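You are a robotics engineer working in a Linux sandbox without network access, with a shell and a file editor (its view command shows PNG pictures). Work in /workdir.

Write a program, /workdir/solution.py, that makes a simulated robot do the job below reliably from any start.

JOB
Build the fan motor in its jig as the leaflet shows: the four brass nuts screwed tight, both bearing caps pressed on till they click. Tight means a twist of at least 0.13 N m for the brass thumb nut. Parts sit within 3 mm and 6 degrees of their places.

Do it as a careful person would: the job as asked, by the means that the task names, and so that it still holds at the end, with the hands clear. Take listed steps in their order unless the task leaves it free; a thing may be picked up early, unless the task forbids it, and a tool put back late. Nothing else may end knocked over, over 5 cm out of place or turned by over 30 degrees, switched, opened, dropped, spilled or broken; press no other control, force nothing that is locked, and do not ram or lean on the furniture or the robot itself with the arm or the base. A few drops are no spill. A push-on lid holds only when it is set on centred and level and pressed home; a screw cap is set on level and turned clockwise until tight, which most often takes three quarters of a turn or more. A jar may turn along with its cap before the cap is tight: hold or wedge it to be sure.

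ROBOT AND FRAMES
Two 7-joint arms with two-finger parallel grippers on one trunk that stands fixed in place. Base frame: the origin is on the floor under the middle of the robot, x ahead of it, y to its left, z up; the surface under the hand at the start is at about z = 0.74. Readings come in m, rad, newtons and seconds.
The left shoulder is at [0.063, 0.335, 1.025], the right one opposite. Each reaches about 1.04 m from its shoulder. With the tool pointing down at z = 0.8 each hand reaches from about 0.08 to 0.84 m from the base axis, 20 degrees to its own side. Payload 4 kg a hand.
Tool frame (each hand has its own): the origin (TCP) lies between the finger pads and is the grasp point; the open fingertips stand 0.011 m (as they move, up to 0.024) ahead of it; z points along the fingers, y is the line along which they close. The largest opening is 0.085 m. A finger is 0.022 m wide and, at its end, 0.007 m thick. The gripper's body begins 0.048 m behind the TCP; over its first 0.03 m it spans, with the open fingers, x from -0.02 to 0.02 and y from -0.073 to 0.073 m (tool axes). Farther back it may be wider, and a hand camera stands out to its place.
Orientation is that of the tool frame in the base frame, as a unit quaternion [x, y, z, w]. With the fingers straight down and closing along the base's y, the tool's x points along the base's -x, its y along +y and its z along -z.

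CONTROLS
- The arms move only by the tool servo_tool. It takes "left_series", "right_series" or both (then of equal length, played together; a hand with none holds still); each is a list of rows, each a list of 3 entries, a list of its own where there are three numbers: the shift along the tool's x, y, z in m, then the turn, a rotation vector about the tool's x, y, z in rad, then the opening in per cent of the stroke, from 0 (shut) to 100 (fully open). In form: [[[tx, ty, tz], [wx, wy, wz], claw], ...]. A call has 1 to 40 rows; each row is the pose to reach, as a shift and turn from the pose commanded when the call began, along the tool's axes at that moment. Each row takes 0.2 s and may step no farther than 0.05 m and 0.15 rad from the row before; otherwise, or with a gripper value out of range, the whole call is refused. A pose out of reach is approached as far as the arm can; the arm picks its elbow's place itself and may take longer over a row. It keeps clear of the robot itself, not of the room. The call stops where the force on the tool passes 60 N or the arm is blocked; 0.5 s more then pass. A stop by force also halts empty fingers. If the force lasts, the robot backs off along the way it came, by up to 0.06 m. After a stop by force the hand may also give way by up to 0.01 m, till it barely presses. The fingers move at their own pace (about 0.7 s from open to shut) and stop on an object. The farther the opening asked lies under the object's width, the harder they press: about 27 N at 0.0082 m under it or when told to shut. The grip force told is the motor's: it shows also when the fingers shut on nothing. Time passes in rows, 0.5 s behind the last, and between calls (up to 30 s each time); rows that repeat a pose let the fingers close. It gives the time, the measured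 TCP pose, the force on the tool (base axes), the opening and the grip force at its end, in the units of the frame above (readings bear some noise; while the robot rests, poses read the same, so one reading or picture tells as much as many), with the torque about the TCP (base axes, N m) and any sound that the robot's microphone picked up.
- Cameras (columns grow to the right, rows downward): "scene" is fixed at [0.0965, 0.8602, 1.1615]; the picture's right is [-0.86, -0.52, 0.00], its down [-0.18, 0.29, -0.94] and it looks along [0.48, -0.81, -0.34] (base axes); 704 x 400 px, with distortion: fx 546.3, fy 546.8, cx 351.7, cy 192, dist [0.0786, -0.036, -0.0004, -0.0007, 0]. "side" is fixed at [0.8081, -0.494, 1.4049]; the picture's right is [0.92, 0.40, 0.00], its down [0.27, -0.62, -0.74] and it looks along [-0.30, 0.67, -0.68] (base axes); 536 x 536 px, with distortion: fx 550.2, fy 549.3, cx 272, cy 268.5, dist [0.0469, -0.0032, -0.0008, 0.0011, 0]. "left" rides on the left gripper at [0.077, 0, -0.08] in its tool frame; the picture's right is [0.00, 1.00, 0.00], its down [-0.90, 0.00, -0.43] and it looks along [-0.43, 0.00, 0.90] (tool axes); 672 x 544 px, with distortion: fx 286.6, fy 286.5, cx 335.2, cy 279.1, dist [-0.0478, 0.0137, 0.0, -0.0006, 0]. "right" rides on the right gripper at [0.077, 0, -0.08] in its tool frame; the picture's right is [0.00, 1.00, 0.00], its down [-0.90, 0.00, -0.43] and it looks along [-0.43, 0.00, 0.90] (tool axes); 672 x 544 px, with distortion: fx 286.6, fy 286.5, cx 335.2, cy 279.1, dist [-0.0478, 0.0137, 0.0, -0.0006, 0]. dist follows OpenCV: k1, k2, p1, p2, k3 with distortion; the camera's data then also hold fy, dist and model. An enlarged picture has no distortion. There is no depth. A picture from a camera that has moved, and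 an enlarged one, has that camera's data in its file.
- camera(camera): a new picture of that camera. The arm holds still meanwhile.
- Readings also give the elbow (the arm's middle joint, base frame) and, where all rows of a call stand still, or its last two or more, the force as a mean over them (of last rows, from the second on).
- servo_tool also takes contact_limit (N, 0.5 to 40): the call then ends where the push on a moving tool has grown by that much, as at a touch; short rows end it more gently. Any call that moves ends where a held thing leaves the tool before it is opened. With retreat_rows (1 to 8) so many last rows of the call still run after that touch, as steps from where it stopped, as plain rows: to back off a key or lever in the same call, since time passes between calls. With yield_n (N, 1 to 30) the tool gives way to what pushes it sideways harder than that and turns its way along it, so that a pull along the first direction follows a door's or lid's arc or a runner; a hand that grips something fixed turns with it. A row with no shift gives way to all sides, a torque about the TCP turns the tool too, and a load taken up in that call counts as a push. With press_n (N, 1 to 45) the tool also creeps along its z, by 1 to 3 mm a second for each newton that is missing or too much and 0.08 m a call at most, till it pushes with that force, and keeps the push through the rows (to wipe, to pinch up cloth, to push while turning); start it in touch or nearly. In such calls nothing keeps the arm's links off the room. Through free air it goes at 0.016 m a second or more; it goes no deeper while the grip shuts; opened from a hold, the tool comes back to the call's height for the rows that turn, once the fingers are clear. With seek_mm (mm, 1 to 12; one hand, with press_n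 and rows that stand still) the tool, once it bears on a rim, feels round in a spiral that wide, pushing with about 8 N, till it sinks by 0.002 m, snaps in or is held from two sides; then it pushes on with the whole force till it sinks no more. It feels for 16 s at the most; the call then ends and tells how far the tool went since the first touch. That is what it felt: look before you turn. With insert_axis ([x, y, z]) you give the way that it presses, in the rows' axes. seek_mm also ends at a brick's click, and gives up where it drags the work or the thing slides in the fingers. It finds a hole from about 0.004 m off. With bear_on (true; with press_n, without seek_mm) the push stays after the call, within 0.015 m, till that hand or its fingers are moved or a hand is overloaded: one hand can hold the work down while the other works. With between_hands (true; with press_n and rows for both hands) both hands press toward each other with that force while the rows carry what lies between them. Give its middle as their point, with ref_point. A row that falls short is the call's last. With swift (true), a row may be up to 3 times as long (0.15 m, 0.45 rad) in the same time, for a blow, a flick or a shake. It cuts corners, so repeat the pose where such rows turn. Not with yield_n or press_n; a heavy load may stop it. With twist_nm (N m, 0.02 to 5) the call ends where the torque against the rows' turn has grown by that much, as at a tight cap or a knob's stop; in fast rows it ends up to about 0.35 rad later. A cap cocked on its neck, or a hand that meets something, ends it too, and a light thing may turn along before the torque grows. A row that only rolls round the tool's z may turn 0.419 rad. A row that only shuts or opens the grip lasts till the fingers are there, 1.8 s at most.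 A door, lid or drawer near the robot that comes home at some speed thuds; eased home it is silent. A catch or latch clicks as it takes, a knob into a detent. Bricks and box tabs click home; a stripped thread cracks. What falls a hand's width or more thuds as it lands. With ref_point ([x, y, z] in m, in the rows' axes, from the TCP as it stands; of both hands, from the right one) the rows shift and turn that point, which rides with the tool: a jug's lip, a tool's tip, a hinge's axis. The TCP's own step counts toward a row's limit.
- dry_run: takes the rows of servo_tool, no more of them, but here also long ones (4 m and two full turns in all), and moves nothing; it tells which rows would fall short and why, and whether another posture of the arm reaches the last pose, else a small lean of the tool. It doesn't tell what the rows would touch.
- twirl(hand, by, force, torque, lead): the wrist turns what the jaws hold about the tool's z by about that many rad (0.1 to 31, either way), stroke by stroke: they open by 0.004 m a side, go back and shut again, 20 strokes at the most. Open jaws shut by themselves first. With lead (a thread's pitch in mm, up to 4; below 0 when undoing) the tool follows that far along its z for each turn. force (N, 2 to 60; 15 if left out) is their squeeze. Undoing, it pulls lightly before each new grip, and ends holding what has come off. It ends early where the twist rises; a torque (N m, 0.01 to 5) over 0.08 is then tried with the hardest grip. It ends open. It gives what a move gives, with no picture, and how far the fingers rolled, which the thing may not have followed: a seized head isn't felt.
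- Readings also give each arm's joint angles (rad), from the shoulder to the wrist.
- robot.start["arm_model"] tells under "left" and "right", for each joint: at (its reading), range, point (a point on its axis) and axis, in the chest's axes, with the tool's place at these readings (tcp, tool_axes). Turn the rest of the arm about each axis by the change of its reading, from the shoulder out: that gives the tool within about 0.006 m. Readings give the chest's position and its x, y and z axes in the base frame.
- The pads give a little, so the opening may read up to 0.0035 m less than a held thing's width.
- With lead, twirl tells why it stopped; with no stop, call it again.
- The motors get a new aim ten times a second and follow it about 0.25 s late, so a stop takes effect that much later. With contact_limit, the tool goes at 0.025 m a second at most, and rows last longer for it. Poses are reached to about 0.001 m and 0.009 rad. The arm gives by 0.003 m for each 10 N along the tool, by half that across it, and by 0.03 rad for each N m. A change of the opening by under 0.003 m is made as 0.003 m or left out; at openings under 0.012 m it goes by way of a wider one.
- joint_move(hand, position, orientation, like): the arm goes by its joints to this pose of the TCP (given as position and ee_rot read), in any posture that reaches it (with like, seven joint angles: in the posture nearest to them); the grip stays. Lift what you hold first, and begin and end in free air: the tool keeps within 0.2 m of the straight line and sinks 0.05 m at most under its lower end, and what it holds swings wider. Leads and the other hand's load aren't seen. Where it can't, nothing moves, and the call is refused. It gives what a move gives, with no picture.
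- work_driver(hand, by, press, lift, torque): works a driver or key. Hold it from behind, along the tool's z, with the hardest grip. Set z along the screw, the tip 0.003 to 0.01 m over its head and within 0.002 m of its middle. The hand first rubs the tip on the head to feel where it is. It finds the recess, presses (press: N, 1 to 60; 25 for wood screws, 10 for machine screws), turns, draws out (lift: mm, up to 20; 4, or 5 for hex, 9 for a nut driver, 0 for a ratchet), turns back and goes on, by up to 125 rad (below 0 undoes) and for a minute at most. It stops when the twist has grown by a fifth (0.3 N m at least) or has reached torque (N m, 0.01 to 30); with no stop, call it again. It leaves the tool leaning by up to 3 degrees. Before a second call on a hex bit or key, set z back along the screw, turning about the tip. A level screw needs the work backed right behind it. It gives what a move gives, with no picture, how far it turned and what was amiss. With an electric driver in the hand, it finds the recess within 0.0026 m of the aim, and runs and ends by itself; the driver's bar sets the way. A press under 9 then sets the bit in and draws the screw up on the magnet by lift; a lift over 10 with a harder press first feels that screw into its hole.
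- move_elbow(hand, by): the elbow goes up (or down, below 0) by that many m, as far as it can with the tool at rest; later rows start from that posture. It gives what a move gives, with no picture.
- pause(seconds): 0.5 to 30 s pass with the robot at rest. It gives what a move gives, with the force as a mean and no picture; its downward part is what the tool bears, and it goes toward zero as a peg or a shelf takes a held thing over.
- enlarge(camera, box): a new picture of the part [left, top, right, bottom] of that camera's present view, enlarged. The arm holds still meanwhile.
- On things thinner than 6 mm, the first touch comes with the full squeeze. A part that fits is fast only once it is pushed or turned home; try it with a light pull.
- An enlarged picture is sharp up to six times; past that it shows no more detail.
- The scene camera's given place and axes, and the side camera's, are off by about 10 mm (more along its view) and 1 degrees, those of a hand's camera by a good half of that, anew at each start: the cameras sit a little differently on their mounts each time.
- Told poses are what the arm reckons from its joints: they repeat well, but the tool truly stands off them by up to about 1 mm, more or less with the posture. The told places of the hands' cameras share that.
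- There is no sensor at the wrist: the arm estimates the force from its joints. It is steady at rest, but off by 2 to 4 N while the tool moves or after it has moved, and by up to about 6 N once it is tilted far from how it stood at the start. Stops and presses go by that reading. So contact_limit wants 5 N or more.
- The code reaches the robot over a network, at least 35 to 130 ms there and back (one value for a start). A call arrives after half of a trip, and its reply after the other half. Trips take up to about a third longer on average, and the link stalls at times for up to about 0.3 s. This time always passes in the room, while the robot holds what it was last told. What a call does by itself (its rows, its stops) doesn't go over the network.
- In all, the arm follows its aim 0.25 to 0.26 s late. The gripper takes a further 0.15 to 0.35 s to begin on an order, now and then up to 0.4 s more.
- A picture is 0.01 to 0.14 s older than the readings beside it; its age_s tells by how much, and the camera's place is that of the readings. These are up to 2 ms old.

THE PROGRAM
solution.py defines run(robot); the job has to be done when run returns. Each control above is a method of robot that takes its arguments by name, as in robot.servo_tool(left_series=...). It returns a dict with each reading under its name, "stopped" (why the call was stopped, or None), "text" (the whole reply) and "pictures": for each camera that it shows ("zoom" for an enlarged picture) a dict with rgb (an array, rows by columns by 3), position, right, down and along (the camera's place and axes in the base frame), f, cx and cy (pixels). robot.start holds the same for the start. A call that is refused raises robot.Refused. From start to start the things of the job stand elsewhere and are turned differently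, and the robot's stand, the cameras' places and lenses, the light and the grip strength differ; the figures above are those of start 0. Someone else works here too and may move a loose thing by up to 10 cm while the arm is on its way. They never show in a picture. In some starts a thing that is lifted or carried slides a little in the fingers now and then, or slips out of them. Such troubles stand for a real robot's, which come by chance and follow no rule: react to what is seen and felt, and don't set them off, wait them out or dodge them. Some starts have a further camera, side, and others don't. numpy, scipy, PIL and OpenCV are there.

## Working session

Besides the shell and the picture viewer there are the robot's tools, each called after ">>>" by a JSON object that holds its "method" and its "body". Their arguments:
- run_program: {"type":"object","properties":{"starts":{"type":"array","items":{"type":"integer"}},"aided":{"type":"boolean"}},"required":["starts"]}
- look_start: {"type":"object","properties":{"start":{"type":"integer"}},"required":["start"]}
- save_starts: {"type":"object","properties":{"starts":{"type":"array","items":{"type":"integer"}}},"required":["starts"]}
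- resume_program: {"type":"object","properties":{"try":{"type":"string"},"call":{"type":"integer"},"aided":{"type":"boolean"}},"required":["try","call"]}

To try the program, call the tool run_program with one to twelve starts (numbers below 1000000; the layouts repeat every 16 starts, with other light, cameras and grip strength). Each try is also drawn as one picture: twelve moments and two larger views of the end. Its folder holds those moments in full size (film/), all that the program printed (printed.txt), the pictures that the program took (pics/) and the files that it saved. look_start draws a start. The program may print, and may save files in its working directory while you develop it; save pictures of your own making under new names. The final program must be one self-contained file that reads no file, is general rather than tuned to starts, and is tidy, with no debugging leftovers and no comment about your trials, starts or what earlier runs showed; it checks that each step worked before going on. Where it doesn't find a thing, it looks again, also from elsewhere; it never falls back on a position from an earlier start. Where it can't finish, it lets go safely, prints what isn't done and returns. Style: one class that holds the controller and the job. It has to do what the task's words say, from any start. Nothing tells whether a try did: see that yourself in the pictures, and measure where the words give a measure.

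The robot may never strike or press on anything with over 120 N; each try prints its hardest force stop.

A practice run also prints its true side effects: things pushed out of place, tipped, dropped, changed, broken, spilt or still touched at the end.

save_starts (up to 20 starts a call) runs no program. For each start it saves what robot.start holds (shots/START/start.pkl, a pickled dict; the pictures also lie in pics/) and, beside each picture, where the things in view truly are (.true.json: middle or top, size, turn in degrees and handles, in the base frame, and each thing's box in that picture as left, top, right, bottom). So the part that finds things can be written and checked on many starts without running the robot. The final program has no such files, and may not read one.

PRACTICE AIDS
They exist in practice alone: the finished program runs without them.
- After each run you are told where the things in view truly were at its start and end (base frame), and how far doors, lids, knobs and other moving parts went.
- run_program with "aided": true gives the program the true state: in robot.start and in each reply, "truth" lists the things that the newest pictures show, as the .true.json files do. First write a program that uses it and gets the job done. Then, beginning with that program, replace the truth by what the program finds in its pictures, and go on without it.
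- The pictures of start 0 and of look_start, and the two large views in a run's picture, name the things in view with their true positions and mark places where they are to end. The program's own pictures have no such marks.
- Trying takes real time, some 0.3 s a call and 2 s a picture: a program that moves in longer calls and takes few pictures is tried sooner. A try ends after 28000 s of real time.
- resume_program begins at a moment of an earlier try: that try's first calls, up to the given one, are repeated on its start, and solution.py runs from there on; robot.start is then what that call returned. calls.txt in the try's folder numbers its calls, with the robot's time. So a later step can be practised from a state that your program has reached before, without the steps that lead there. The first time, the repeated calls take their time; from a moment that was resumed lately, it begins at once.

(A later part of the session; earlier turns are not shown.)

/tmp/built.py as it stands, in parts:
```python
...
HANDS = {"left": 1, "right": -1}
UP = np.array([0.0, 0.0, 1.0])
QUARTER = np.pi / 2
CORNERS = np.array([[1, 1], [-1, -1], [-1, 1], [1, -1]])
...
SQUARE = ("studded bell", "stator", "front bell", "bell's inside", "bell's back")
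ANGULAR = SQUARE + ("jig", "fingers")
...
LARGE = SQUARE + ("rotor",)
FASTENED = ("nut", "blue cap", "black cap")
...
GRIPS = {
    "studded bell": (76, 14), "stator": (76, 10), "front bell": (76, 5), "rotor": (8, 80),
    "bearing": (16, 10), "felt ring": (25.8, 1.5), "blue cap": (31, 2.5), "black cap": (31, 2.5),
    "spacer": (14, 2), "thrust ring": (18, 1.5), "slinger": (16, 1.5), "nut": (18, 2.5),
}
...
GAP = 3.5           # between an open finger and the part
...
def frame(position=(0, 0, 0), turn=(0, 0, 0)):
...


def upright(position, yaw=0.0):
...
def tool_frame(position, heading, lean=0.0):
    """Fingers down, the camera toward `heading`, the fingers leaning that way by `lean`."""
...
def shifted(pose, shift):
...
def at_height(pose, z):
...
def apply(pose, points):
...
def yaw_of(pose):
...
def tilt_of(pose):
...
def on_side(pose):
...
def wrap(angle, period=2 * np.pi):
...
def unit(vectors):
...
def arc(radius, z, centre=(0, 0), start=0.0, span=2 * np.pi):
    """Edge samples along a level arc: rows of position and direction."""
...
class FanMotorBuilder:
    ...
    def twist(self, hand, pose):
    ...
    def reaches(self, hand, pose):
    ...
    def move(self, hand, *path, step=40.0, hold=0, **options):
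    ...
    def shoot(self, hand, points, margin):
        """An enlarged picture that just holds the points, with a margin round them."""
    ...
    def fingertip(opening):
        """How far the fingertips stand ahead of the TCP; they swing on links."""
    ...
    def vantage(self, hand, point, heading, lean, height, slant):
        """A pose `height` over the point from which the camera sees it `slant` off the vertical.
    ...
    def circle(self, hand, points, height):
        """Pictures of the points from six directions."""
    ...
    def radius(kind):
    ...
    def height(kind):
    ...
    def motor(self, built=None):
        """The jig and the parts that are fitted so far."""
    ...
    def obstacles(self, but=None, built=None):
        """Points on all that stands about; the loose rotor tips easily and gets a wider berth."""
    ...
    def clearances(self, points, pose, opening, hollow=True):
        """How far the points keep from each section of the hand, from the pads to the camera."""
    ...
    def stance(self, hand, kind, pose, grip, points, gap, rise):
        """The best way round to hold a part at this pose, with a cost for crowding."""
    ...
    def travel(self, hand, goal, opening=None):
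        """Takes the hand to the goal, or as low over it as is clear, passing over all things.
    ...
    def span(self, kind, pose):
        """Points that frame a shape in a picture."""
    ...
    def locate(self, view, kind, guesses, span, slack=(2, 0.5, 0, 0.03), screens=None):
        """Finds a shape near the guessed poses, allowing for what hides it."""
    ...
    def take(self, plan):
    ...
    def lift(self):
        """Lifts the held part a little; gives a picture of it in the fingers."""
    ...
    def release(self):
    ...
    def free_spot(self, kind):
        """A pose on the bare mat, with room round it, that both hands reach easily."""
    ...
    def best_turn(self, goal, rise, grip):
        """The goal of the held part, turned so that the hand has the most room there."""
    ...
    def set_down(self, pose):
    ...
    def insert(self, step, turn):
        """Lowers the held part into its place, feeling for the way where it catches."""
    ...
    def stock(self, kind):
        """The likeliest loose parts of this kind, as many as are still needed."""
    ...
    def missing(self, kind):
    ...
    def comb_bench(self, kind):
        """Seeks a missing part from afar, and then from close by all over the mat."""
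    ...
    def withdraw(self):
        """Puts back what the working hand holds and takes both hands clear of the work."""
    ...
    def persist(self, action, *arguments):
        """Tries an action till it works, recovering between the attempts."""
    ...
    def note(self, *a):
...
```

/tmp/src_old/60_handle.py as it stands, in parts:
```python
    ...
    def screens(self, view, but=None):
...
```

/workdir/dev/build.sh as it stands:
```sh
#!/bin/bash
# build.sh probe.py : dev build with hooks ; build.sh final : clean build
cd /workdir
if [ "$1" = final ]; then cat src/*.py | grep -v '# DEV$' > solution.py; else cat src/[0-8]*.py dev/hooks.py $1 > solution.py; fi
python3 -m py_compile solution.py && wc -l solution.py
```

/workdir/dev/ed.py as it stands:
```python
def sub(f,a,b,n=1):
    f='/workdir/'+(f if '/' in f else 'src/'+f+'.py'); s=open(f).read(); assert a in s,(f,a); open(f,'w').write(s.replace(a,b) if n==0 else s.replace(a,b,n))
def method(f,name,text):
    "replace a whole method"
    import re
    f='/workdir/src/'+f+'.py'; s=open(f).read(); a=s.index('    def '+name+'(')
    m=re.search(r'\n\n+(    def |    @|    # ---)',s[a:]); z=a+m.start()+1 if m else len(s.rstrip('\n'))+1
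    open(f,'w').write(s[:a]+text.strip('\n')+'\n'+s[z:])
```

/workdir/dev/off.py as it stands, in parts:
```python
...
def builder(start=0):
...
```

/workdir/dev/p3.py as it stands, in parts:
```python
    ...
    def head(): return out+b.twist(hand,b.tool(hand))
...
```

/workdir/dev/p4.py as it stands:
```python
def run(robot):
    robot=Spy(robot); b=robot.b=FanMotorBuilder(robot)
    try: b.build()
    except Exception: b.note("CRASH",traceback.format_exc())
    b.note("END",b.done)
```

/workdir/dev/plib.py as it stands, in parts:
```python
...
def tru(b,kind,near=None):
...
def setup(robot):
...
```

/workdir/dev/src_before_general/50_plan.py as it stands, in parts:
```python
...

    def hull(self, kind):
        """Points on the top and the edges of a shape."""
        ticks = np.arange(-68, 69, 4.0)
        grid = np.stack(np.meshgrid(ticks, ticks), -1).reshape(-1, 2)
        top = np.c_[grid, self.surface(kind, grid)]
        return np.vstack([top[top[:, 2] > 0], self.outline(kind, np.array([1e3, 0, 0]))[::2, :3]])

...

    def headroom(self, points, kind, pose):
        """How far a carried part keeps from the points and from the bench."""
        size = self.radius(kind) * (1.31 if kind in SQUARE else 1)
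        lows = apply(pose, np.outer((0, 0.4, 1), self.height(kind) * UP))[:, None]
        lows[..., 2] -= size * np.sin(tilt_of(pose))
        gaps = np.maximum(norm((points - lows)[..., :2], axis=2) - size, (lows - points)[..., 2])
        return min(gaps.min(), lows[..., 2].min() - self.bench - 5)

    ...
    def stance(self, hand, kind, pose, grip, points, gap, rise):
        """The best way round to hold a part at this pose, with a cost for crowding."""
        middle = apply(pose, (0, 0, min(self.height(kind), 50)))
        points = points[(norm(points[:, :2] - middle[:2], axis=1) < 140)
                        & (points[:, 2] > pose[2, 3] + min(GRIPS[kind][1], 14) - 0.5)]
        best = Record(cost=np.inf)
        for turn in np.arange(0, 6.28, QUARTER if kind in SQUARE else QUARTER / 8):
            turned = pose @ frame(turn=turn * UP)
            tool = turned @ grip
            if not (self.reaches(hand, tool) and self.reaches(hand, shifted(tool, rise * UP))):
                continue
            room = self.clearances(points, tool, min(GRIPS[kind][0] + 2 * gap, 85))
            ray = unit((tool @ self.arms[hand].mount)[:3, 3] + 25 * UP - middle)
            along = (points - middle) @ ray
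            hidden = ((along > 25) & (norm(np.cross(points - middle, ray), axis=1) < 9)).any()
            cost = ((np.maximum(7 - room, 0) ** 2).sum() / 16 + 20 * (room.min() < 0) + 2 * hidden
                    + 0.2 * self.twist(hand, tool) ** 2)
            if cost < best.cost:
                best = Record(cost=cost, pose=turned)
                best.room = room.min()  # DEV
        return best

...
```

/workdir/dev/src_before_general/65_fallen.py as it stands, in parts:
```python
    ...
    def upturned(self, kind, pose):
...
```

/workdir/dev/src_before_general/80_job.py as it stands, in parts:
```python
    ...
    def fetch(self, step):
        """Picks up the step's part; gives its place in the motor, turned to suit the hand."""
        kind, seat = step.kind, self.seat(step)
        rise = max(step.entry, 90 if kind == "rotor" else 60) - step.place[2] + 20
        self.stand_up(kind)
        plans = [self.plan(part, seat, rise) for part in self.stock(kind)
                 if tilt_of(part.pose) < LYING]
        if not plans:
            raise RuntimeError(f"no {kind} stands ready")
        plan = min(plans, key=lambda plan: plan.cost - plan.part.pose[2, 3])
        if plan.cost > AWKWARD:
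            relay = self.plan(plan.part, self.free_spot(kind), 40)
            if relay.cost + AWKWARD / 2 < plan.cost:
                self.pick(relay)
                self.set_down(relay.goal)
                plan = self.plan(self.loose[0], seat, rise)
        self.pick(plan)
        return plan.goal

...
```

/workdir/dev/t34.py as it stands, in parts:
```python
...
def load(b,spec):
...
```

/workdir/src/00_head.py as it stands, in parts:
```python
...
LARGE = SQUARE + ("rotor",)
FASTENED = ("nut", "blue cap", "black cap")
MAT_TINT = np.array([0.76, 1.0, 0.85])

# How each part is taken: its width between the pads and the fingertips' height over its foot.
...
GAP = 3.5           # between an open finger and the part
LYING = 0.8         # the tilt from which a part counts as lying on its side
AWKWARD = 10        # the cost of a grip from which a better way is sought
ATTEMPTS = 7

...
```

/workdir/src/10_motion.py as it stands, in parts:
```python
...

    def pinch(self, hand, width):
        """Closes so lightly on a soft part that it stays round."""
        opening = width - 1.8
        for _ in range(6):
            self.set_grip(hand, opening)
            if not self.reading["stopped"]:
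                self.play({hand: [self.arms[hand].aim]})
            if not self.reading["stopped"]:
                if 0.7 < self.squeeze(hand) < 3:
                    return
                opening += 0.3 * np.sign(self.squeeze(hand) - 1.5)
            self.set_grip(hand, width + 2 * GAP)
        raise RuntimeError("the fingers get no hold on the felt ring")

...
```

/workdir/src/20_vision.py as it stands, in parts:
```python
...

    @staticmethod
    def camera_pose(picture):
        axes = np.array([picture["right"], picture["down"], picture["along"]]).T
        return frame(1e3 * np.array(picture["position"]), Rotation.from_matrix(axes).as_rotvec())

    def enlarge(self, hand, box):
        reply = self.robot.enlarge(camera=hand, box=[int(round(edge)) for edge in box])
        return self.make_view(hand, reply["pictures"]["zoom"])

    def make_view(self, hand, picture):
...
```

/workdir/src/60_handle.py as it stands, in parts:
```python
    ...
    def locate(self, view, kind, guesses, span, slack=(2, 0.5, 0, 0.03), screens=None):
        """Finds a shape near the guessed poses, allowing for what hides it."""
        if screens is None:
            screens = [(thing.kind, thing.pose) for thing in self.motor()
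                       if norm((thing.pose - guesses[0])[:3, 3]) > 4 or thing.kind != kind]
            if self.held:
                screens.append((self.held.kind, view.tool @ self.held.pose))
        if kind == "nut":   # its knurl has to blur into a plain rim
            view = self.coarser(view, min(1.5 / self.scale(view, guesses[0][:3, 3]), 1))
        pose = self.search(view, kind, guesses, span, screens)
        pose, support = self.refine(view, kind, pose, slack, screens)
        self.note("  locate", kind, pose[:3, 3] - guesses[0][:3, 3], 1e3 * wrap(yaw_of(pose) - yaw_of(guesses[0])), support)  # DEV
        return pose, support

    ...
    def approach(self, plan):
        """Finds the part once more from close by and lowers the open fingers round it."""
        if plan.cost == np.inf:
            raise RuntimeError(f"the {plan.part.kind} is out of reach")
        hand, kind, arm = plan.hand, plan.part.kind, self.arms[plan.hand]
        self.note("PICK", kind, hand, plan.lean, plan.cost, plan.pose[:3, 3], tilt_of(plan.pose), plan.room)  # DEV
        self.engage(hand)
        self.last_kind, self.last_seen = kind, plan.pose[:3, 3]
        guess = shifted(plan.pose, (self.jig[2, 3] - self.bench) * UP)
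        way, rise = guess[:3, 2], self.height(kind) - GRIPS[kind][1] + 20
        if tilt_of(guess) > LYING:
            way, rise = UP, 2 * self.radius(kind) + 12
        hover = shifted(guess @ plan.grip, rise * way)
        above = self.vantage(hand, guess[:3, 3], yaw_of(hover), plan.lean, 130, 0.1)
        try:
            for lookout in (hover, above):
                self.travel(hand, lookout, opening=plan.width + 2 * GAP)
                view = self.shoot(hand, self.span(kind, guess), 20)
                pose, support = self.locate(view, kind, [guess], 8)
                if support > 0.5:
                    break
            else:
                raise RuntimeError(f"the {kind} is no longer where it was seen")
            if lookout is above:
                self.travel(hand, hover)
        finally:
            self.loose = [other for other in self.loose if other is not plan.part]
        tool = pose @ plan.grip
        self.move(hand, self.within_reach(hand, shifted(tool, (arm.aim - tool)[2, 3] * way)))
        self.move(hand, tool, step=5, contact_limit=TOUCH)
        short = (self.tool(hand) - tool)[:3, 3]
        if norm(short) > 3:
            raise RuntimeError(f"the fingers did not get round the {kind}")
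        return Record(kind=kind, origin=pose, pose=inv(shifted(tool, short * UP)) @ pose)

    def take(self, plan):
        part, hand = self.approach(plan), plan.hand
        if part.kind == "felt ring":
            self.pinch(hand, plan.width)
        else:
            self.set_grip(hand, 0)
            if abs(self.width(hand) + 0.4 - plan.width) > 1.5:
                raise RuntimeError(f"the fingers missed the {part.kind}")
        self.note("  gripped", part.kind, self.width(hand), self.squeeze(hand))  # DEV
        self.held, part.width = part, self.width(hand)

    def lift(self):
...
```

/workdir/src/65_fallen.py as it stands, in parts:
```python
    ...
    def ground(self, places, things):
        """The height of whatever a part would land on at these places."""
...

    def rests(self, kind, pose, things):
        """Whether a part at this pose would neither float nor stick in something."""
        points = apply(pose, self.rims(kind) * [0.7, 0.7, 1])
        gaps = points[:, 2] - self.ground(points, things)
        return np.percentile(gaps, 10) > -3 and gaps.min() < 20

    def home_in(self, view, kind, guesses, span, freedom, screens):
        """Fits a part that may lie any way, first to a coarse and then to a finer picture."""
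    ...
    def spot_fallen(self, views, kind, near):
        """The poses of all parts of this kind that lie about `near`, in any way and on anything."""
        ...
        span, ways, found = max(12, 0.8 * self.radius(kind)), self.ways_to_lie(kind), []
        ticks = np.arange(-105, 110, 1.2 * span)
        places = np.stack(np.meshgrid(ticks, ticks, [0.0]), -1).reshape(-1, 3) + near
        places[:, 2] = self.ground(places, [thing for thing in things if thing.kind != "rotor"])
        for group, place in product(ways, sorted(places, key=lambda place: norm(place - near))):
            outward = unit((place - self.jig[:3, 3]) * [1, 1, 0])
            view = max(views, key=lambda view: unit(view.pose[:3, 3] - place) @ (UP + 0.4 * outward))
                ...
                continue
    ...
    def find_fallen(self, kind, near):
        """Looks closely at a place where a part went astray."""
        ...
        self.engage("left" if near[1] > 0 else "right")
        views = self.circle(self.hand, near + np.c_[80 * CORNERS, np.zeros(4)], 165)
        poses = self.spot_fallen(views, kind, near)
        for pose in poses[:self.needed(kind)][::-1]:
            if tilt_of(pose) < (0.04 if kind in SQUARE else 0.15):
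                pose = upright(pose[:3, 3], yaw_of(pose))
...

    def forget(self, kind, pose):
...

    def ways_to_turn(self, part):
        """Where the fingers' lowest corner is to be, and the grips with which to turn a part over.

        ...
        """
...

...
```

```bash
cd /workdir; python3 - <<'E'
import sys,re; sys.path.insert(0,'dev')
from ed import *
sub('65_fallen','''        ticks = np.arange(-105, 110, 1.2 * span)
        places = np.stack(np.meshgrid(ticks, ticks, [0.0]), -1).reshape(-1, 3) + near
        places[:, 2] = self.ground(places, [thing for thing in things if thing.kind != "rotor"])
        for group, place in product(ways, sorted(places, key=lambda place: norm(place - near))):
''','''        places = self.landings(near, span, [thing for thing in things if thing.kind != "rotor"])
        for group, place in product(ways, places):
''')
sub('65_fallen','''    def rests(self''','''    def landings(self, near, span, things):
        """Places to search from, the nearest first, on the ground and on any ledge beside them."""
        ticks = np.arange(-93 - span, 98 + span, 1.2 * span)
        grid = np.stack(np.meshgrid(ticks, ticks, [0.0]), -1).reshape(-1, 3) + near
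        low = self.ground(grid, things)
        high = np.max([self.ground(grid + edge[:3], things) for edge in arc(span / 2, 0)], axis=0)
        places = np.r_[np.c_[grid[:, :2], low], np.c_[grid[:, :2], high][high > low + 8]]
        return sorted(places, key=lambda place: norm(place - near))

    def rests(self''')
sub('65_fallen','''        views = self.circle(self.hand, near + np.c_[80 * CORNERS, np.zeros(4)], 165)
        poses = self.spot_fallen(views, kind, near)
''','''        area = near + np.c_[(70 + self.radius(kind)) * CORNERS, np.zeros(4)]
        poses = self.spot_fallen(self.circle(self.hand, area, 165), kind, near)
''')
sub('65_fallen','(0.04 if kind in SQUARE else 0.15)','(ASKEW if kind in SQUARE else 0.15)')
s=open('src/65_fallen.py').read(); a=s.index('    def ways_to_turn')
s=s[:a]+'''    def ways_to_hold(self, kind, pose):
        """How a part can be pinched: the tool's axes at the point between the pads, and the width."""
        axis, middle = pose[:3, 2], self.middle(kind, pose)
        first, count = (pose[:3, 0], 4) if kind in SQUARE else (unit(np.cross(axis, UP + 1e-6)), 16)
        turns = Rotation.from_rotvec(np.outer(np.arange(count), axis) * 2 * np.pi / count)
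        holds = [(middle, across, 2 * self.radius(kind)) for across in turns.apply(first)]
        if kind == "rotor":
            holds += [(apply(pose, 84 * UP), across, 8) for across in turns.apply(first)]
        elif kind not in SQUARE:
            holds += [(middle, across, self.height(kind)) for across in (axis, -axis)]
        return [(tool_frame(point, np.arctan2(y, x) + QUARTER) @ frame(turn=(-np.arcsin(z), 0, 0)),
                 width) for point, (x, y, z), width in holds if abs(z) < 0.6]

    @staticmethod
    def lean_to_stand(kind, grip):
        """The lean at which a part held so stands upright, or else rests on its side or head.

        Gives it with a cost for the quarter turns that remain and for a part left to tip.
        """
        turn = np.arctan2(grip[2, 0], -grip[2, 2])
        if abs(grip[2, 1]) > 0.5:
            return 0.0, 16
        for quarters in range(3):
            lean = wrap(turn - np.sign(turn) * quarters * QUARTER, (1 + (kind in ONE_WAY)) * np.pi)
            after = np.clip(lean, -0.7, 1.0)
            if abs(lean - after) <= (0 if kind in LARGE else 0.35):
                return after, 8 * quarters + 5 * abs(lean - after)
        return 0.0, np.inf

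    def plan_turn(self, part):
        """Chooses how to take a part that does not stand upright.

        It is taken with the hand leaning one way, to be leant the other way afterward. Where
        there is no room or reach for that, it is first moved as it lies.
        """
        kind, best = part.kind, Record(cost=np.inf, part=part)
        rims, points = apply(part.pose, self.rims(kind)), self.obstacles(part)
        floor = rims[:, 2].min() + 1
        beside = points[points[:, 2] > floor]
        around = np.vstack([points, self.mat, apply(part.pose, self.hull(kind))])
        for (hold, width), lean, aside in product(self.ways_to_hold(kind, part.pose),
                                                  (-0.7, -0.6, -0.4, -0.2, 0, 0.2, 0.4, 0.65, 0.9),
                                                  (0, -2.5, 2.5, -5, 5)):
            pinch, opening = hold @ frame(turn=(0, lean, 0)), width + 2 * GAP
            after, cost = self.lean_to_stand(kind, inv(part.pose) @ pinch)
            tool = pinch @ frame((aside, 0, -self.fingertip(width)))
            tips = apply(tool, self.tip_corners(width))
            turn = tool_frame((0, 0, 0), 0, after) @ inv(pinch)
            depths = [(tips[:, 2].min() - floor) / -tool[2, 2],
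                      (apply(turn, tips)[:, 2].min() - apply(turn, rims)[:, 2].min()) / np.cos(after)]
            depth = min(depths[0], np.clip(depths[1] - 1, 0.5, 12))
            cost += 3 * max(abs(lean), abs(after)) + 0.3 * abs(aside) + 8 / (2 + max(depth, 0))
            cost += max(depth - depths[1], 0) * np.cos(after)
            tool = tool @ frame(depth * UP)
            hands = [hand for hand in HANDS if depth > 0 and cost < best.cost
                     and self.reaches(hand, tool) and self.reaches(hand, shifted(tool, 50 * UP))]
            for hand in hands:
                room = np.r_[self.clearances(beside, tool, opening)[:4],
                             self.clearances(around, tool, opening)[4:]]
                total = cost + self.crowding(room) + 0.2 * self.twist(hand, tool) ** 2
                if total < best.cost:
                    best = Record(cost=total, part=part, hand=hand, lean=lean, after=after,
                                  grip=inv(part.pose) @ tool, width=width, pose=part.pose)
                    best.room = (room.min(), after, aside, depth, depths[1], width)  # DEV
        return best

    def turn_over(self, part):
        """Brings a fallen part to a free spot: upright, or else so that it can be turned next."""
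        kind, plan = part.kind, self.plan_turn(part)
        self.take(plan)
        self.lift()
        hand, held = self.hand, self.held
        tool, spot = tool_frame((0, 0, 0), 0, plan.after), self.free_spot("stator")
        if kind not in ONE_WAY and tilt_of(tool @ held.pose) > QUARTER:
            held.pose = held.pose @ self.upturned(kind)
            held.origin = held.origin @ self.upturned(kind)
        points = apply(tool, np.r_[apply(held.pose, self.rims(kind)), self.tip_corners(plan.width)])
        tool = shifted(tool, -np.r_[self.middle(kind, tool @ held.pose)[:2], points[:, 2].min() - 1])
        if tilt_of(tool @ held.pose) > LYING:
            tools = [spot @ frame(turn=a * UP) @ tool for a in np.arange(0, 6.28, 0.5)]
            pose = min((tool @ held.pose for tool in tools if self.reaches(hand, tool)),
                       key=lambda pose: self.plan_turn(Record(kind=kind, pose=pose)).cost,
                       default=held.origin)
        else:
            pose = self.best_turn(spot, 30, tool) @ tool @ held.pose
            if kind == "rotor":     # it stands only if it is set down quite upright
                self.travel(hand, shifted(pose, 20 * UP) @ inv(held.pose))
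                view = self.shoot(hand, self.span(kind, self.tool(hand) @ held.pose), 20)
                seen, _ = self.locate(view, kind, [view.tool @ held.pose], 6, (2, 2, 0.04, 0), ())
                held.pose, pose = inv(view.tool) @ seen, at_height(pose, self.bench - 1)
        self.set_down(pose)
        expected = self.loose[0]
        self.find_fallen(kind, spot[:3, 3])
        self.loose = [part for part in self.loose if part is not expected]
        for part in self.stock(kind)[:1]:     # the ends of a nut look alike, as do a lying cap's
            if kind in FASTENED and part.pose[:3, 2] @ pose[:3, 2] < -0.5 and (
                    kind == "nut" or on_side(pose)):
                part.pose = part.pose @ self.upturned(kind)

    def stand_up(self, kind):
        """Turns the loose parts of this kind till they stand the right way up."""
        for _ in range(5):
            for part in [part for part in self.stock(kind) if tilt_of(part.pose) > ASKEW][:1]:
                self.turn_over(part)

    def reverse_nut(self):
        """Takes the held nut back to the bench and turns it end over end."""
        self.set_down(self.best_turn(self.free_spot("stator"), 30, inv(self.held.pose)))
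        self.loose[0].pose = self.loose[0].pose @ self.upturned("nut")
        self.stand_up("nut")

'''
open('src/65_fallen.py','w').write(s)
sub('00_head','''FASTENED = ("nut", "blue cap", "black cap")
''','''FASTENED = ("nut", "blue cap", "black cap")
ONE_WAY = FASTENED + ("studded bell", "front bell", "rotor")
''')
sub('00_head','''LYING = 0.8         # the tilt from which a part counts as lying on its side
''','''ASKEW = 0.04        # the tilt from which a part is stood up before it is fitted
LYING = 0.8         # the tilt from which a part counts as lying on its side
''')
sub('80_job','tilt_of(part.pose) < LYING','tilt_of(part.pose) <= ASKEW')
sub('10_motion','\n\n\n    def pinch','\n\n    def pinch')
sub('50_plan','''            cost = ((np.maximum(7 - room, 0) ** 2).sum() / 16 + 20 * (room.min() < 0) + 2 * hidden
                    + 0.2 * self.twist(hand, tool) ** 2)
''','''            cost = self.crowding(room) + 2 * hidden + 0.2 * self.twist(hand, tool) ** 2
''')
sub('50_plan','''    def headroom(''','''    @staticmethod
    def crowding(room):
        return (np.maximum(7 - room, 0) ** 2).sum() / 16 + 20 * (room.min() < 0)

    def tip_corners(self, width):
        """The outer corners of the fingertips round a part of this width, in the tool's frame."""
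        return np.c_[CORNERS * [11, width / 2 + GAP + 7], np.full(4, self.fingertip(width))]

    def headroom(''')
sub('60_handle','''        way, rise = guess[:3, 2], self.height(kind) - GRIPS[kind][1] + 20
        if tilt_of(guess) > LYING:
            way, rise = UP, 2 * self.radius(kind) + 12
        hover = shifted(guess @ plan.grip, rise * way)
        above = self.vantage(hand, guess[:3, 3], yaw_of(hover), plan.lean, 130, 0.1)
        try:
            for lookout in (hover, above):
                self.travel(hand, lookout, opening=plan.width + 2 * GAP)
                view = self.shoot(hand, self.span(kind, guess), 20)
                pose, support = self.locate(view, kind, [guess], 8)
                if support > 0.5:
                    break
            else:
                raise RuntimeError(f"the {kind} is no longer where it was seen")
            if lookout is above:
                self.travel(hand, hover)
        finally:
            self.loose = [other for other in self.loose if other is not plan.part]
''','''        tool, top = guess @ plan.grip, apply(guess, self.rims(kind))[:, 2].max()
        way = (UP - tool[2, 1] * tool[:3, 1]) / (1 - tool[2, 1] ** 2)
        hover = shifted(tool, (top + 20 - apply(tool, self.tip_corners(plan.width))[:, 2].min()) * way)
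        above = self.vantage(hand, guess[:3, 3], yaw_of(hover), plan.lean, 130, 0.1)
        for lookout in (hover, above):
            self.travel(hand, lookout, opening=plan.width + 2 * GAP)
            view = self.shoot(hand, self.span(kind, guess), 20)
            pose, support = (self.locate(view, kind, [guess], 8) if tilt_of(guess) <= ASKEW else
                             self.home_in(view, kind, [guess], 8, 0.1, self.screens()))
            if tilt_of(guess) > ASKEW: self.note("  close look", self.middle(kind, pose) - self.middle(kind, guess), support)  # DEV
            if support > 0.5:
                break
        else:
            self.forget(kind, guess)
            raise RuntimeError(f"the {kind} is no longer where it was seen")
        if lookout is above:
            self.travel(hand, hover)
''')
sub('60_handle','''        self.held, part.width = part, self.width(hand)
''','''        self.forget(part.kind, plan.pose)
        self.held, part.width = part, self.width(hand)
''')
sub('50_plan','''    def hull(self''','''    def screens(self):
        """The jig and the square parts in it, which may hide a loose part."""
        return [(thing.kind, thing.pose) for thing in self.motor() if thing.kind in ANGULAR]

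    def hull(self''')
sub('40_find','''        screens = [(thing.kind, thing.pose) for thing in self.motor()
                   if thing.kind in ANGULAR]
''','''        screens = self.screens()
''')
E
dev/build.sh dev/p4.py; cat dev/off.py | head -60
```

```text
1823 solution.py
# offline helpers: load builder code + a run's log
import sys,glob,json,pickle,numpy as np,cv2,types
np.set_printoptions(precision=2,suppress=True,linewidth=200)
src=''.join(open(f).read() for f in sorted(glob.glob('/workdir/src/[0-8]*.py')))+open('/workdir/dev/hooks.py').read()
open('/tmp/built.py','w').write(src); exec(compile(src,'/tmp/built.py','exec'),globals())
def builder(start=0):
    st=pickle.load(open(f'/workdir/shots/{start%16}/start.pkl','rb'))
    return FanMotorBuilder(types.SimpleNamespace(start=st,n=0,out=sys.stdout))
def pic(f):
    p=json.load(open(f[:-3]+'json')); p['rgb']=cv2.imread(f)[...,::-1].copy(); return p
def records(run):
    out=[]; f=open(run+'/log.pkl','rb')
    while True:
        try: out.append(pickle.load(f))
        except Exception: break
    fs=iter(sorted(glob.glob(run+'/pics/*zoom.png'),key=lambda s:int(s.split('/')[-1].split('_')[0]))); last=None; big={}
    for r in out:
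        if 'clock' in r['reply']: last=r['reply']
        r['reading']=last
        for k in ('scenery','mat'):
            if k in r.get('state',{}): big[k]=r['state'][k]
        if 'state' in r: r['state'].update(big)
        if r['name']=='enlarge': r['file']=next(fs,None)
    return out
def restore(b,r):
    for h,d in r['arms'].items(): vars(b.arms[h]).update(d)
    vars(b).update(r['state'])
    if r['reading']: b.reading=r['reading']
def view_of(b,r,keep=False):
    if not keep: restore(b,r)
    elif r['reading']: b.reading=r['reading']
    return b.make_view(r['args']['camera'],pic(r['file']))
def draw(b,v,items,k=2,crop=None,screens=()):
    im=cv2.resize(v.rgb,None,fx=k,fy=k,interpolation=cv2.INTER_CUBIC).clip(0,255).astype('u1'); allp=[]
    for kind,pose in items:
        e=b.visible_edges(v,kind,pose,[s for s in screens if s[1] is not pose])
        if len(e)==0: continue
        px,n=b.edge_pixels(v,pose,e); o,w=b.match(v.slopes,px,n,1.5); allp.append(px)
        for p,ok in zip(px,(w>0)&(abs(o)<1.2)): cv2.circle(im,tuple(int(x) for x in np.rint(((p+.5)*k-.5)*16)),14,(0,255,0) if ok else (255,0,255),-1,cv2.LINE_AA,4)
    if crop and allp:
        a=np.vstack(allp)*k; c=(a.min(0)+a.max(0))/2; h=np.ptp(a,axis=0).max()/2+10*k
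        im=cv2.resize(cv2.getRectSubPix(im,(int(2*h),int(2*h)),tuple(map(float,c))),(crop,crop),interpolation=cv2.INTER_AREA)
    return im
def sheet(ims,cols,out='/workdir/dev/a.png',labels=None):
    ims=[np.ascontiguousarray(i) for i in ims]
    for i,l in zip(ims,labels or []): cv2.putText(i,str(l),(3,14),0,.45,(255,255,0),1,cv2.LINE_AA)
    while len(ims)%cols: ims.append(np.zeros_like(ims[0]))
    cv2.imwrite(out,np.vstack([np.hstack(ims[i:i+cols]) for i in range(0,len(ims),cols)])[...,::-1])
```

```bash
cd /workdir; sed -i 's/            return 0.0, 16/            return 0.0, 8/' src/65_fallen.py; cat > dev/t35.py <<'E'
import sys,time; sys.path.insert(0,'dev')
from t34 import *
b=builder(0); views,kind,near,ts=load(b,'308:123'); spot=b.free_spot('stator')
for kind,tilts in [('nut',(20,90,180)),('blue cap',(90,166,180)),('spacer',(90,)),('thrust ring',(90,)),('bearing',(40,90)),('felt ring',(22,90)),('studded bell',(15,90,180)),('front bell',(74,149,180)),('stator',(20,90)),('rotor',(75,90))]:
  for tilt in tilts:
    for yaw in (0.3,2.0):
        turn=frame(turn=Rotation.from_euler('ZYZ',(yaw,np.radians(tilt),0.0 if tilt==90 else .3)).as_rotvec())
        pose=shifted(turn,spot[:3,3]-np.r_[b.middle(kind,turn)[:2],apply(turn,b.rims(kind))[:,2].min()])
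        t=time.time(); p=b.plan_turn(Record(kind=kind,pose=pose))
        print(kind,tilt,yaw,'cost %.1f'%p.cost,*( [p.hand[0],'lean',p.lean,'room,after,aside,depth,put,w',np.array(p.room),'-> tilt %d'%np.degrees(tilt_of(tool_frame((0,0,0),0,p.after)@inv(p.grip)))] if p.cost<1e9 else []),'%.1fs'%(time.time()-t))
E
python3 dev/t35.py
```

```text
nut 20 0.3 cost 2.4 r lean -0.2 room,after,aside,depth,put,w [26.34  0.15  0.    2.4   3.4  18.  ] -> tilt 0 0.1s
nut 20 2.0 cost 2.5 l lean 0.2 room,after,aside,depth,put,w [36.02 -0.15  0.    2.4   3.4  18.  ] -> tilt 0 0.1s
nut 90 0.3 cost 7.6 r lean -0.4 room,after,aside,depth,put,w [19.38  1.    5.    1.6   2.6  18.  ] -> tilt 9 0.1s
nut 90 2.0 cost 7.7 r lean 0.65 room,after,aside,depth,put,w [16.14 -0.7   0.    0.5  -0.31 18.  ] -> tilt 12 0.1s
nut 180 0.3 cost 16.9 r lean 0.65 room,after,aside,depth,put,w [12.   -0.7   5.    0.46 -0.57 18.  ] -> tilt 102 0.1s
nut 180 2.0 cost 16.9 r lean 0.65 room,after,aside,depth,put,w [12.   -0.7   5.    0.46 -0.56 18.  ] -> tilt 102 0.1s
blue cap 90 0.3 cost 6.6 l lean 0.65 room,after,aside,depth,put,w [15.8  -0.7  -2.5   2.65  3.65 31.  ] -> tilt 12 0.1s
blue cap 90 2.0 cost 6.3 r lean 0.65 room,after,aside,depth,put,w [18.09 -0.7  -2.5   2.65  3.65 31.  ] -> tilt 12 0.1s
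blue cap 166 0.3 cost 12.2 r lean -0.4 room,after,aside,depth,put,w [19.26  0.93  0.    3.6  11.16 31.  ] -> tilt 90 0.1s
blue cap 166 2.0 cost 12.6 r lean -0.4 room,after,aside,depth,put,w [24.76  0.93  0.    3.6  11.16 31.  ] -> tilt 90 0.1s
blue cap 180 0.3 cost 15.3 r lean -0.6 room,after,aside,depth,put,w [14.76  0.97 -5.    0.74  4.05 31.  ] -> tilt 89 0.1s
blue cap 180 2.0 cost 15.3 r lean -0.6 room,after,aside,depth,put,w [14.76  0.97 -5.    0.74  4.06 31.  ] -> tilt 89 0.1s
spacer 90 0.3 cost 9.0 r lean 0 room,after,aside,depth,put,w [28.75 -0.    0.    5.98  6.98 14.  ] -> tilt 90 0.1s
spacer 90 2.0 cost 9.0 r lean 0 room,after,aside,depth,put,w [27.44  0.    0.    5.98  6.98 10.  ] -> tilt 90 0.1s
thrust ring 90 0.3 cost 8.7 l lean 0.65 room,after,aside,depth,put,w [ 8.77 -0.7   0.    0.5  -2.23 18.  ] -> tilt 167 0.1s
thrust ring 90 2.0 cost 8.8 r lean 0 room,after,aside,depth,put,w [28.94  0.    0.    7.99  8.99  7.  ] -> tilt 90 0.1s
bearing 40 0.3 cost 2.5 r lean -0.4 room,after,aside,depth,put,w [21.19  0.3   0.    4.51  5.51 16.  ] -> tilt 0 0.1s
bearing 40 2.0 cost 2.8 r lean -0.4 room,after,aside,depth,put,w [27.56  0.3   0.    4.51  5.51 16.  ] -> tilt 0 0.1s
bearing 90 0.3 cost 6.7 r lean -0.4 room,after,aside,depth,put,w [19.04  1.    2.5   1.87  4.78 16.  ] -> tilt 9 0.1s
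bearing 90 2.0 cost 6.7 l lean -0.4 room,after,aside,depth,put,w [27.54  1.    2.5   1.87  4.78 16.  ] -> tilt 170 0.1s
felt ring 22 0.3 cost 2.9 r lean -0.4 room,after,aside,depth,put,w [19.81 -0.02  0.    2.82  3.82 25.8 ] -> tilt 0 0.1s
felt ring 22 2.0 cost 3.0 l lean 0.2 room,after,aside,depth,put,w [18.99 -0.16  0.    1.31  2.31 25.8 ] -> tilt 0 0.1s
felt ring 90 0.3 cost 6.6 l lean 0.65 room,after,aside,depth,put,w [ 8.52 -0.7  -5.    2.74  3.74 25.8 ] -> tilt 167 0.1s
felt ring 90 2.0 cost 6.8 r lean 0.65 room,after,aside,depth,put,w [11.28 -0.7  -5.    2.74  3.74 25.8 ] -> tilt 167 0.1s
studded bell 15 0.3 cost 0.8 l lean 0 room,after,aside,depth,put,w [ 8.21  0.08  0.   12.   14.18 76.  ] -> tilt 0 0.1s
studded bell 15 2.0 cost 0.8 r lean 0 room,after,aside,depth,put,w [ 8.21  0.08  0.   12.   14.18 76.  ] -> tilt 0 0.1s
studded bell 90 0.3 cost 4.8 r lean -0.6 room,after,aside,depth,put,w [ 5.6   0.97 -2.5   5.83  6.83 76.  ] -> tilt 0 0.1s
studded bell 90 2.0 cost 5.2 r lean -0.6 room,after,aside,depth,put,w [ 5.6   0.97 -2.5   5.83  6.83 76.  ] -> tilt 0 0.1s
studded bell 180 0.3 cost 11.3 l lean -0.7 room,after,aside,depth,put,w [16.2   0.87  0.   12.   45.93 76.  ] -> tilt 89 0.0s
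studded bell 180 2.0 cost 11.3 l lean -0.7 room,after,aside,depth,put,w [16.2   0.87  0.   12.   45.93 76.  ] -> tilt 89 0.0s
front bell 74 0.3 cost 3.1 r lean -0.6 room,after,aside,depth,put,w [18.95  0.68  0.    5.54  6.54 76.  ] -> tilt 0 0.0s
front bell 74 2.0 cost 3.4 r lean 0.65 room,after,aside,depth,put,w [19.79 -0.63  0.    5.84  6.84 76.  ] -> tilt 0 0.0s
front bell 149 0.3 cost 10.4 r lean -0.6 room,after,aside,depth,put,w [16.69  0.45  0.   12.   36.89 76.  ] -> tilt 89 0.1s
front bell 149 2.0 cost 10.6 l lean 0.65 room,after,aside,depth,put,w [15.36 -0.4   0.   12.   36.6  76.  ] -> tilt 90 0.1s
front bell 180 0.3 cost 11.3 r lean -0.7 room,after,aside,depth,put,w [ 8.86  0.87  0.   12.   45.93 76.  ] -> tilt 89 0.0s
front bell 180 2.0 cost 11.3 l lean -0.7 room,after,aside,depth,put,w [11.63  0.87  0.   12.   45.93 76.  ] -> tilt 89 0.0s
stator 20 0.3 cost 1.0 l lean 0 room,after,aside,depth,put,w [26.83  0.11  0.   10.02 16.92 76.  ] -> tilt 0 0.0s
stator 20 2.0 cost 1.0 r lean 0 room,after,aside,depth,put,w [13.87  0.11  0.   10.02 16.92 76.  ] -> tilt 0 0.0s
stator 90 0.3 cost 3.4 l lean -0.7 room,after,aside,depth,put,w [11.48  0.87  0.   12.   14.88 76.  ] -> tilt 0 0.0s
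stator 90 2.0 cost 3.5 l lean -0.6 room,after,aside,depth,put,w [18.85  0.97  0.   12.   15.8  76.  ] -> tilt 180 0.0s
rotor 75 0.3 cost 2.7 l lean -0.6 room,after,aside,depth,put,w [15.11  0.69  0.   12.   99.08  8.  ] -> tilt 0 0.1s
rotor 75 2.0 cost 2.8 r lean -0.6 room,after,aside,depth,put,w [15.11  0.69  0.   12.   99.08  8.  ] -> tilt 0 0.1s
rotor 90 0.3 cost 3.3 l lean -0.7 room,after,aside,depth,put,w [ 10.49   0.87   0.    12.   116.55   8.  ] -> tilt 0 0.1s
rotor 90 2.0 cost 3.4 r lean -0.7 room,after,aside,depth,put,w [ 13.31   0.87   0.    12.   116.55   8.  ] -> tilt 0 0.1s
```

```bash
cd /workdir; python3 - <<'E'
import sys,re; sys.path.insert(0,'dev')
from ed import *
sub('65_fallen','return 0.0, 8\n','return 0.0, REGRIP\n')
sub('65_fallen','''            if abs(lean - after) <= (0 if kind in LARGE else 0.35):
                return after, 8 * quarters + 5 * abs(lean - after)''','''            if abs(lean - after) <= (0 if kind in LARGE else 0.36 / (1 + quarters)):
                return after, REGRIP * quarters + 5 * abs(lean - after)''')
sub('65_fallen','0.4, 0.65, 0.9)','0.4, 0.6, 0.7, 0.9)')
sub('00_head','''ATTEMPTS = 7''','''REGRIP = 14         # the cost of having to put a fallen part down and take it again
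ATTEMPTS = 7''')
E
python3 dev/t35.py | grep -E "^(spacer|thrust|nut)" | cut -c1-140
cat dev/plib.py > dev/p10.py; cat >> dev/p10.py <<'E'
def tumble(b,kind,spot,after):
    best=None
    for part in b.stock(kind):
      for hand in HANDS:
        lean=0.2 if kind in('rotor','studded bell') else .6
        grip=b.grip(kind,lean); s=b.stance(hand,kind,part.pose,grip,b.obstacles(part),GAP,50)
        if best is None or s.cost<best.cost: best=Record(cost=s.cost,part=part,hand=hand,lean=lean,grip=grip,width=GRIPS[kind][0],pose=getattr(s,'pose',None),room=getattr(s,'room',0))
    b.take(best); b.lift(); h=b.hand
    tools=[tool_frame(spot+(85 if kind=='rotor' else 50)*UP,a,after) for a in b.rng.uniform(0,6.28,60)]
    b.travel(h,[t for t in tools if b.reaches(h,t) and b.reaches(h,shifted(t,70*UP))][0]); b.release(); b.last_seen=spot
    b.move(h,shifted(b.arms[h].aim,40*UP))
def upagain(b,kind):
    if b.missing(kind): b.comb_bench(kind)
    b.stand_up(kind)
    if b.missing(kind) or any(tilt_of(p.pose)>ASKEW for p in b.stock(kind)): raise RuntimeError('not standing')
ATTEMPTS=3
def run(robot):
    import io,contextlib
    b=setup(robot); b.rng=rng=np.random.default_rng(int(abs(robot.start['left_position'][0])*1e4))
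    sf=b.spot_fallen
    def spot_fallen(self,views,kind,near):
        b.note('TRUE',kind,[((np.array(p)-b.jig[:3,3]).round().tolist(),t) for p,t,y in tru(b,kind)],'near',(near-b.jig[:3,3])[:2].round())
        return sf(views,kind,near)
    FanMotorBuilder.spot_fallen=spot_fallen
    kinds=['rotor','front bell',str(rng.choice(['stator','studded bell']))]+[str(k) for k in rng.choice(['bearing','felt ring','blue cap','black cap','spacer','thrust ring','slinger'],2,replace=False)]
    rng.shuffle(kinds)
    for kind in kinds:
        if b.reading['clock']>720: break
        try:
            spot=b.free_spot('stator')[:3,3]; spot=spot+rng.uniform(0,.6)*(b.jig[:3,3]-spot)
            tumble(b,kind,spot,rng.uniform(-1.3,-.5) if kind!='rotor' else -.2); b.note('DROP',kind)
            with contextlib.redirect_stdout(io.StringIO()):
                b.find_fallen(kind,spot)
                if b.missing(kind): b.note('LOST',kind); continue
                b.persist(upagain,b,kind)
            b.note('RESULT ok',kind,tru(b,kind))
        except (RuntimeError,robot.Refused) as e:
            b.note('RESULT failed',kind,e); b.withdraw()
        except Exception: b.note("CRASH",traceback.format_exc()); break
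    b.note("END")
E
dev/build.sh dev/p10.py; sed -n 1,60p dev/hooks.py
```

```text
nut 20 0.3 cost 2.4 r lean -0.2 room,after,aside,depth,put,w [26.34  0.15  0.    2.4   3.4  18.  ] -> tilt 0 0.1s
nut 20 2.0 cost 2.5 l lean 0.2 room,after,aside,depth,put,w [36.02 -0.15  0.    2.4   3.4  18.  ] -> tilt 0 0.1s
nut 90 0.3 cost 7.6 r lean -0.4 room,after,aside,depth,put,w [19.38  1.    5.    1.6   2.6  18.  ] -> tilt 9 0.1s
nut 90 2.0 cost 7.6 r lean 0.6 room,after,aside,depth,put,w [20.44 -0.7   0.    0.5   0.18 18.  ] -> tilt 15 0.1s
nut 180 0.3 cost 23.1 r lean 0.7 room,after,aside,depth,put,w [13.3  -0.7   5.    0.18 -0.78 18.  ] -> tilt 99 0.1s
nut 180 2.0 cost 23.1 r lean 0.7 room,after,aside,depth,put,w [13.3  -0.7   5.    0.18 -0.78 18.  ] -> tilt 99 0.1s
spacer 90 0.3 cost 9.1 r lean -0.4 room,after,aside,depth,put,w [19.43  1.    2.5   0.5  -1.92 14.  ] -> tilt 9 0.1s
spacer 90 2.0 cost 9.2 l lean -0.4 room,after,aside,depth,put,w [27.15  1.    2.5   0.5  -1.92 14.  ] -> tilt 170 0.1s
thrust ring 90 0.3 cost 7.7 l lean 0.6 room,after,aside,depth,put,w [ 9.83 -0.7  -2.5   0.44  0.39 18.  ] -> tilt 164 0.1s
thrust ring 90 2.0 cost 7.9 r lean 0.6 room,after,aside,depth,put,w [14.89 -0.7  -2.5   0.44  0.39 18.  ] -> tilt 164 0.1s
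1883 solution.py

    # DEV hooks
    def note(self, *a):
        print("%.0f#%d" % (self.reading["clock"], self.robot.n), *[np.round(x, 2).tolist() if isinstance(x, (np.ndarray, float, np.floating)) else x for x in a], file=self.robot.out, flush=True)


import pickle, sys, traceback
class Spy:
    def __init__(s, robot):
        s.r = robot; s.start = robot.start; s.Refused = robot.Refused; s.n = 0; s.b = None; s.big = {}
        s.out = open("log.txt", "w"); s.pk = open("log.pkl", "wb")
    def __getattr__(s, name):
        def f(**k):
            r = getattr(s.r, name)(**k); s.n += 1
            rec = dict(n=s.n, name=name, args=k, stack=[x.name for x in traceback.extract_stack()[-9:-1]],
                       reply={a: b for a, b in r.items() if a != "pictures"},
                       pics={c: {a: b for a, b in p.items() if a != "rgb"} for c, p in r["pictures"].items()})
            if s.b is not None:
                rec["state"] = {a: b for a, b in vars(s.b).items() if a not in ("robot", "arms", "reading", "views") and not (a in ("scenery", "mat") and s.big.get(a) is b)}
                s.big = dict(vars(s.b))
                rec["arms"] = {h: {a: b for a, b in vars(m).items() if a != "lens"} for h, m in s.b.arms.items()}
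            pickle.dump(rec, s.pk); s.pk.flush()
            odd = {a: b for a, b in r.items() if not a.startswith(("left_", "right_", "chest")) and a not in ("text", "clock", "pictures", "truth", "taken") and b is not None and "joints allow" not in a}
            if odd and name != "enlarge": print("   >#%d" % s.n, name, odd, file=s.out, flush=True)
            return r
        return f
```

```bash
cd /workdir; ls runs | tail -3; tail -5 solution.py
```

```text
031_start309
031_start310
031_start311
            b.note('RESULT ok',kind,tru(b,kind))
        except (RuntimeError,robot.Refused) as e:
            b.note('RESULT failed',kind,e); b.withdraw()
        except Exception: b.note("CRASH",traceback.format_exc()); break
    b.note("END")
```

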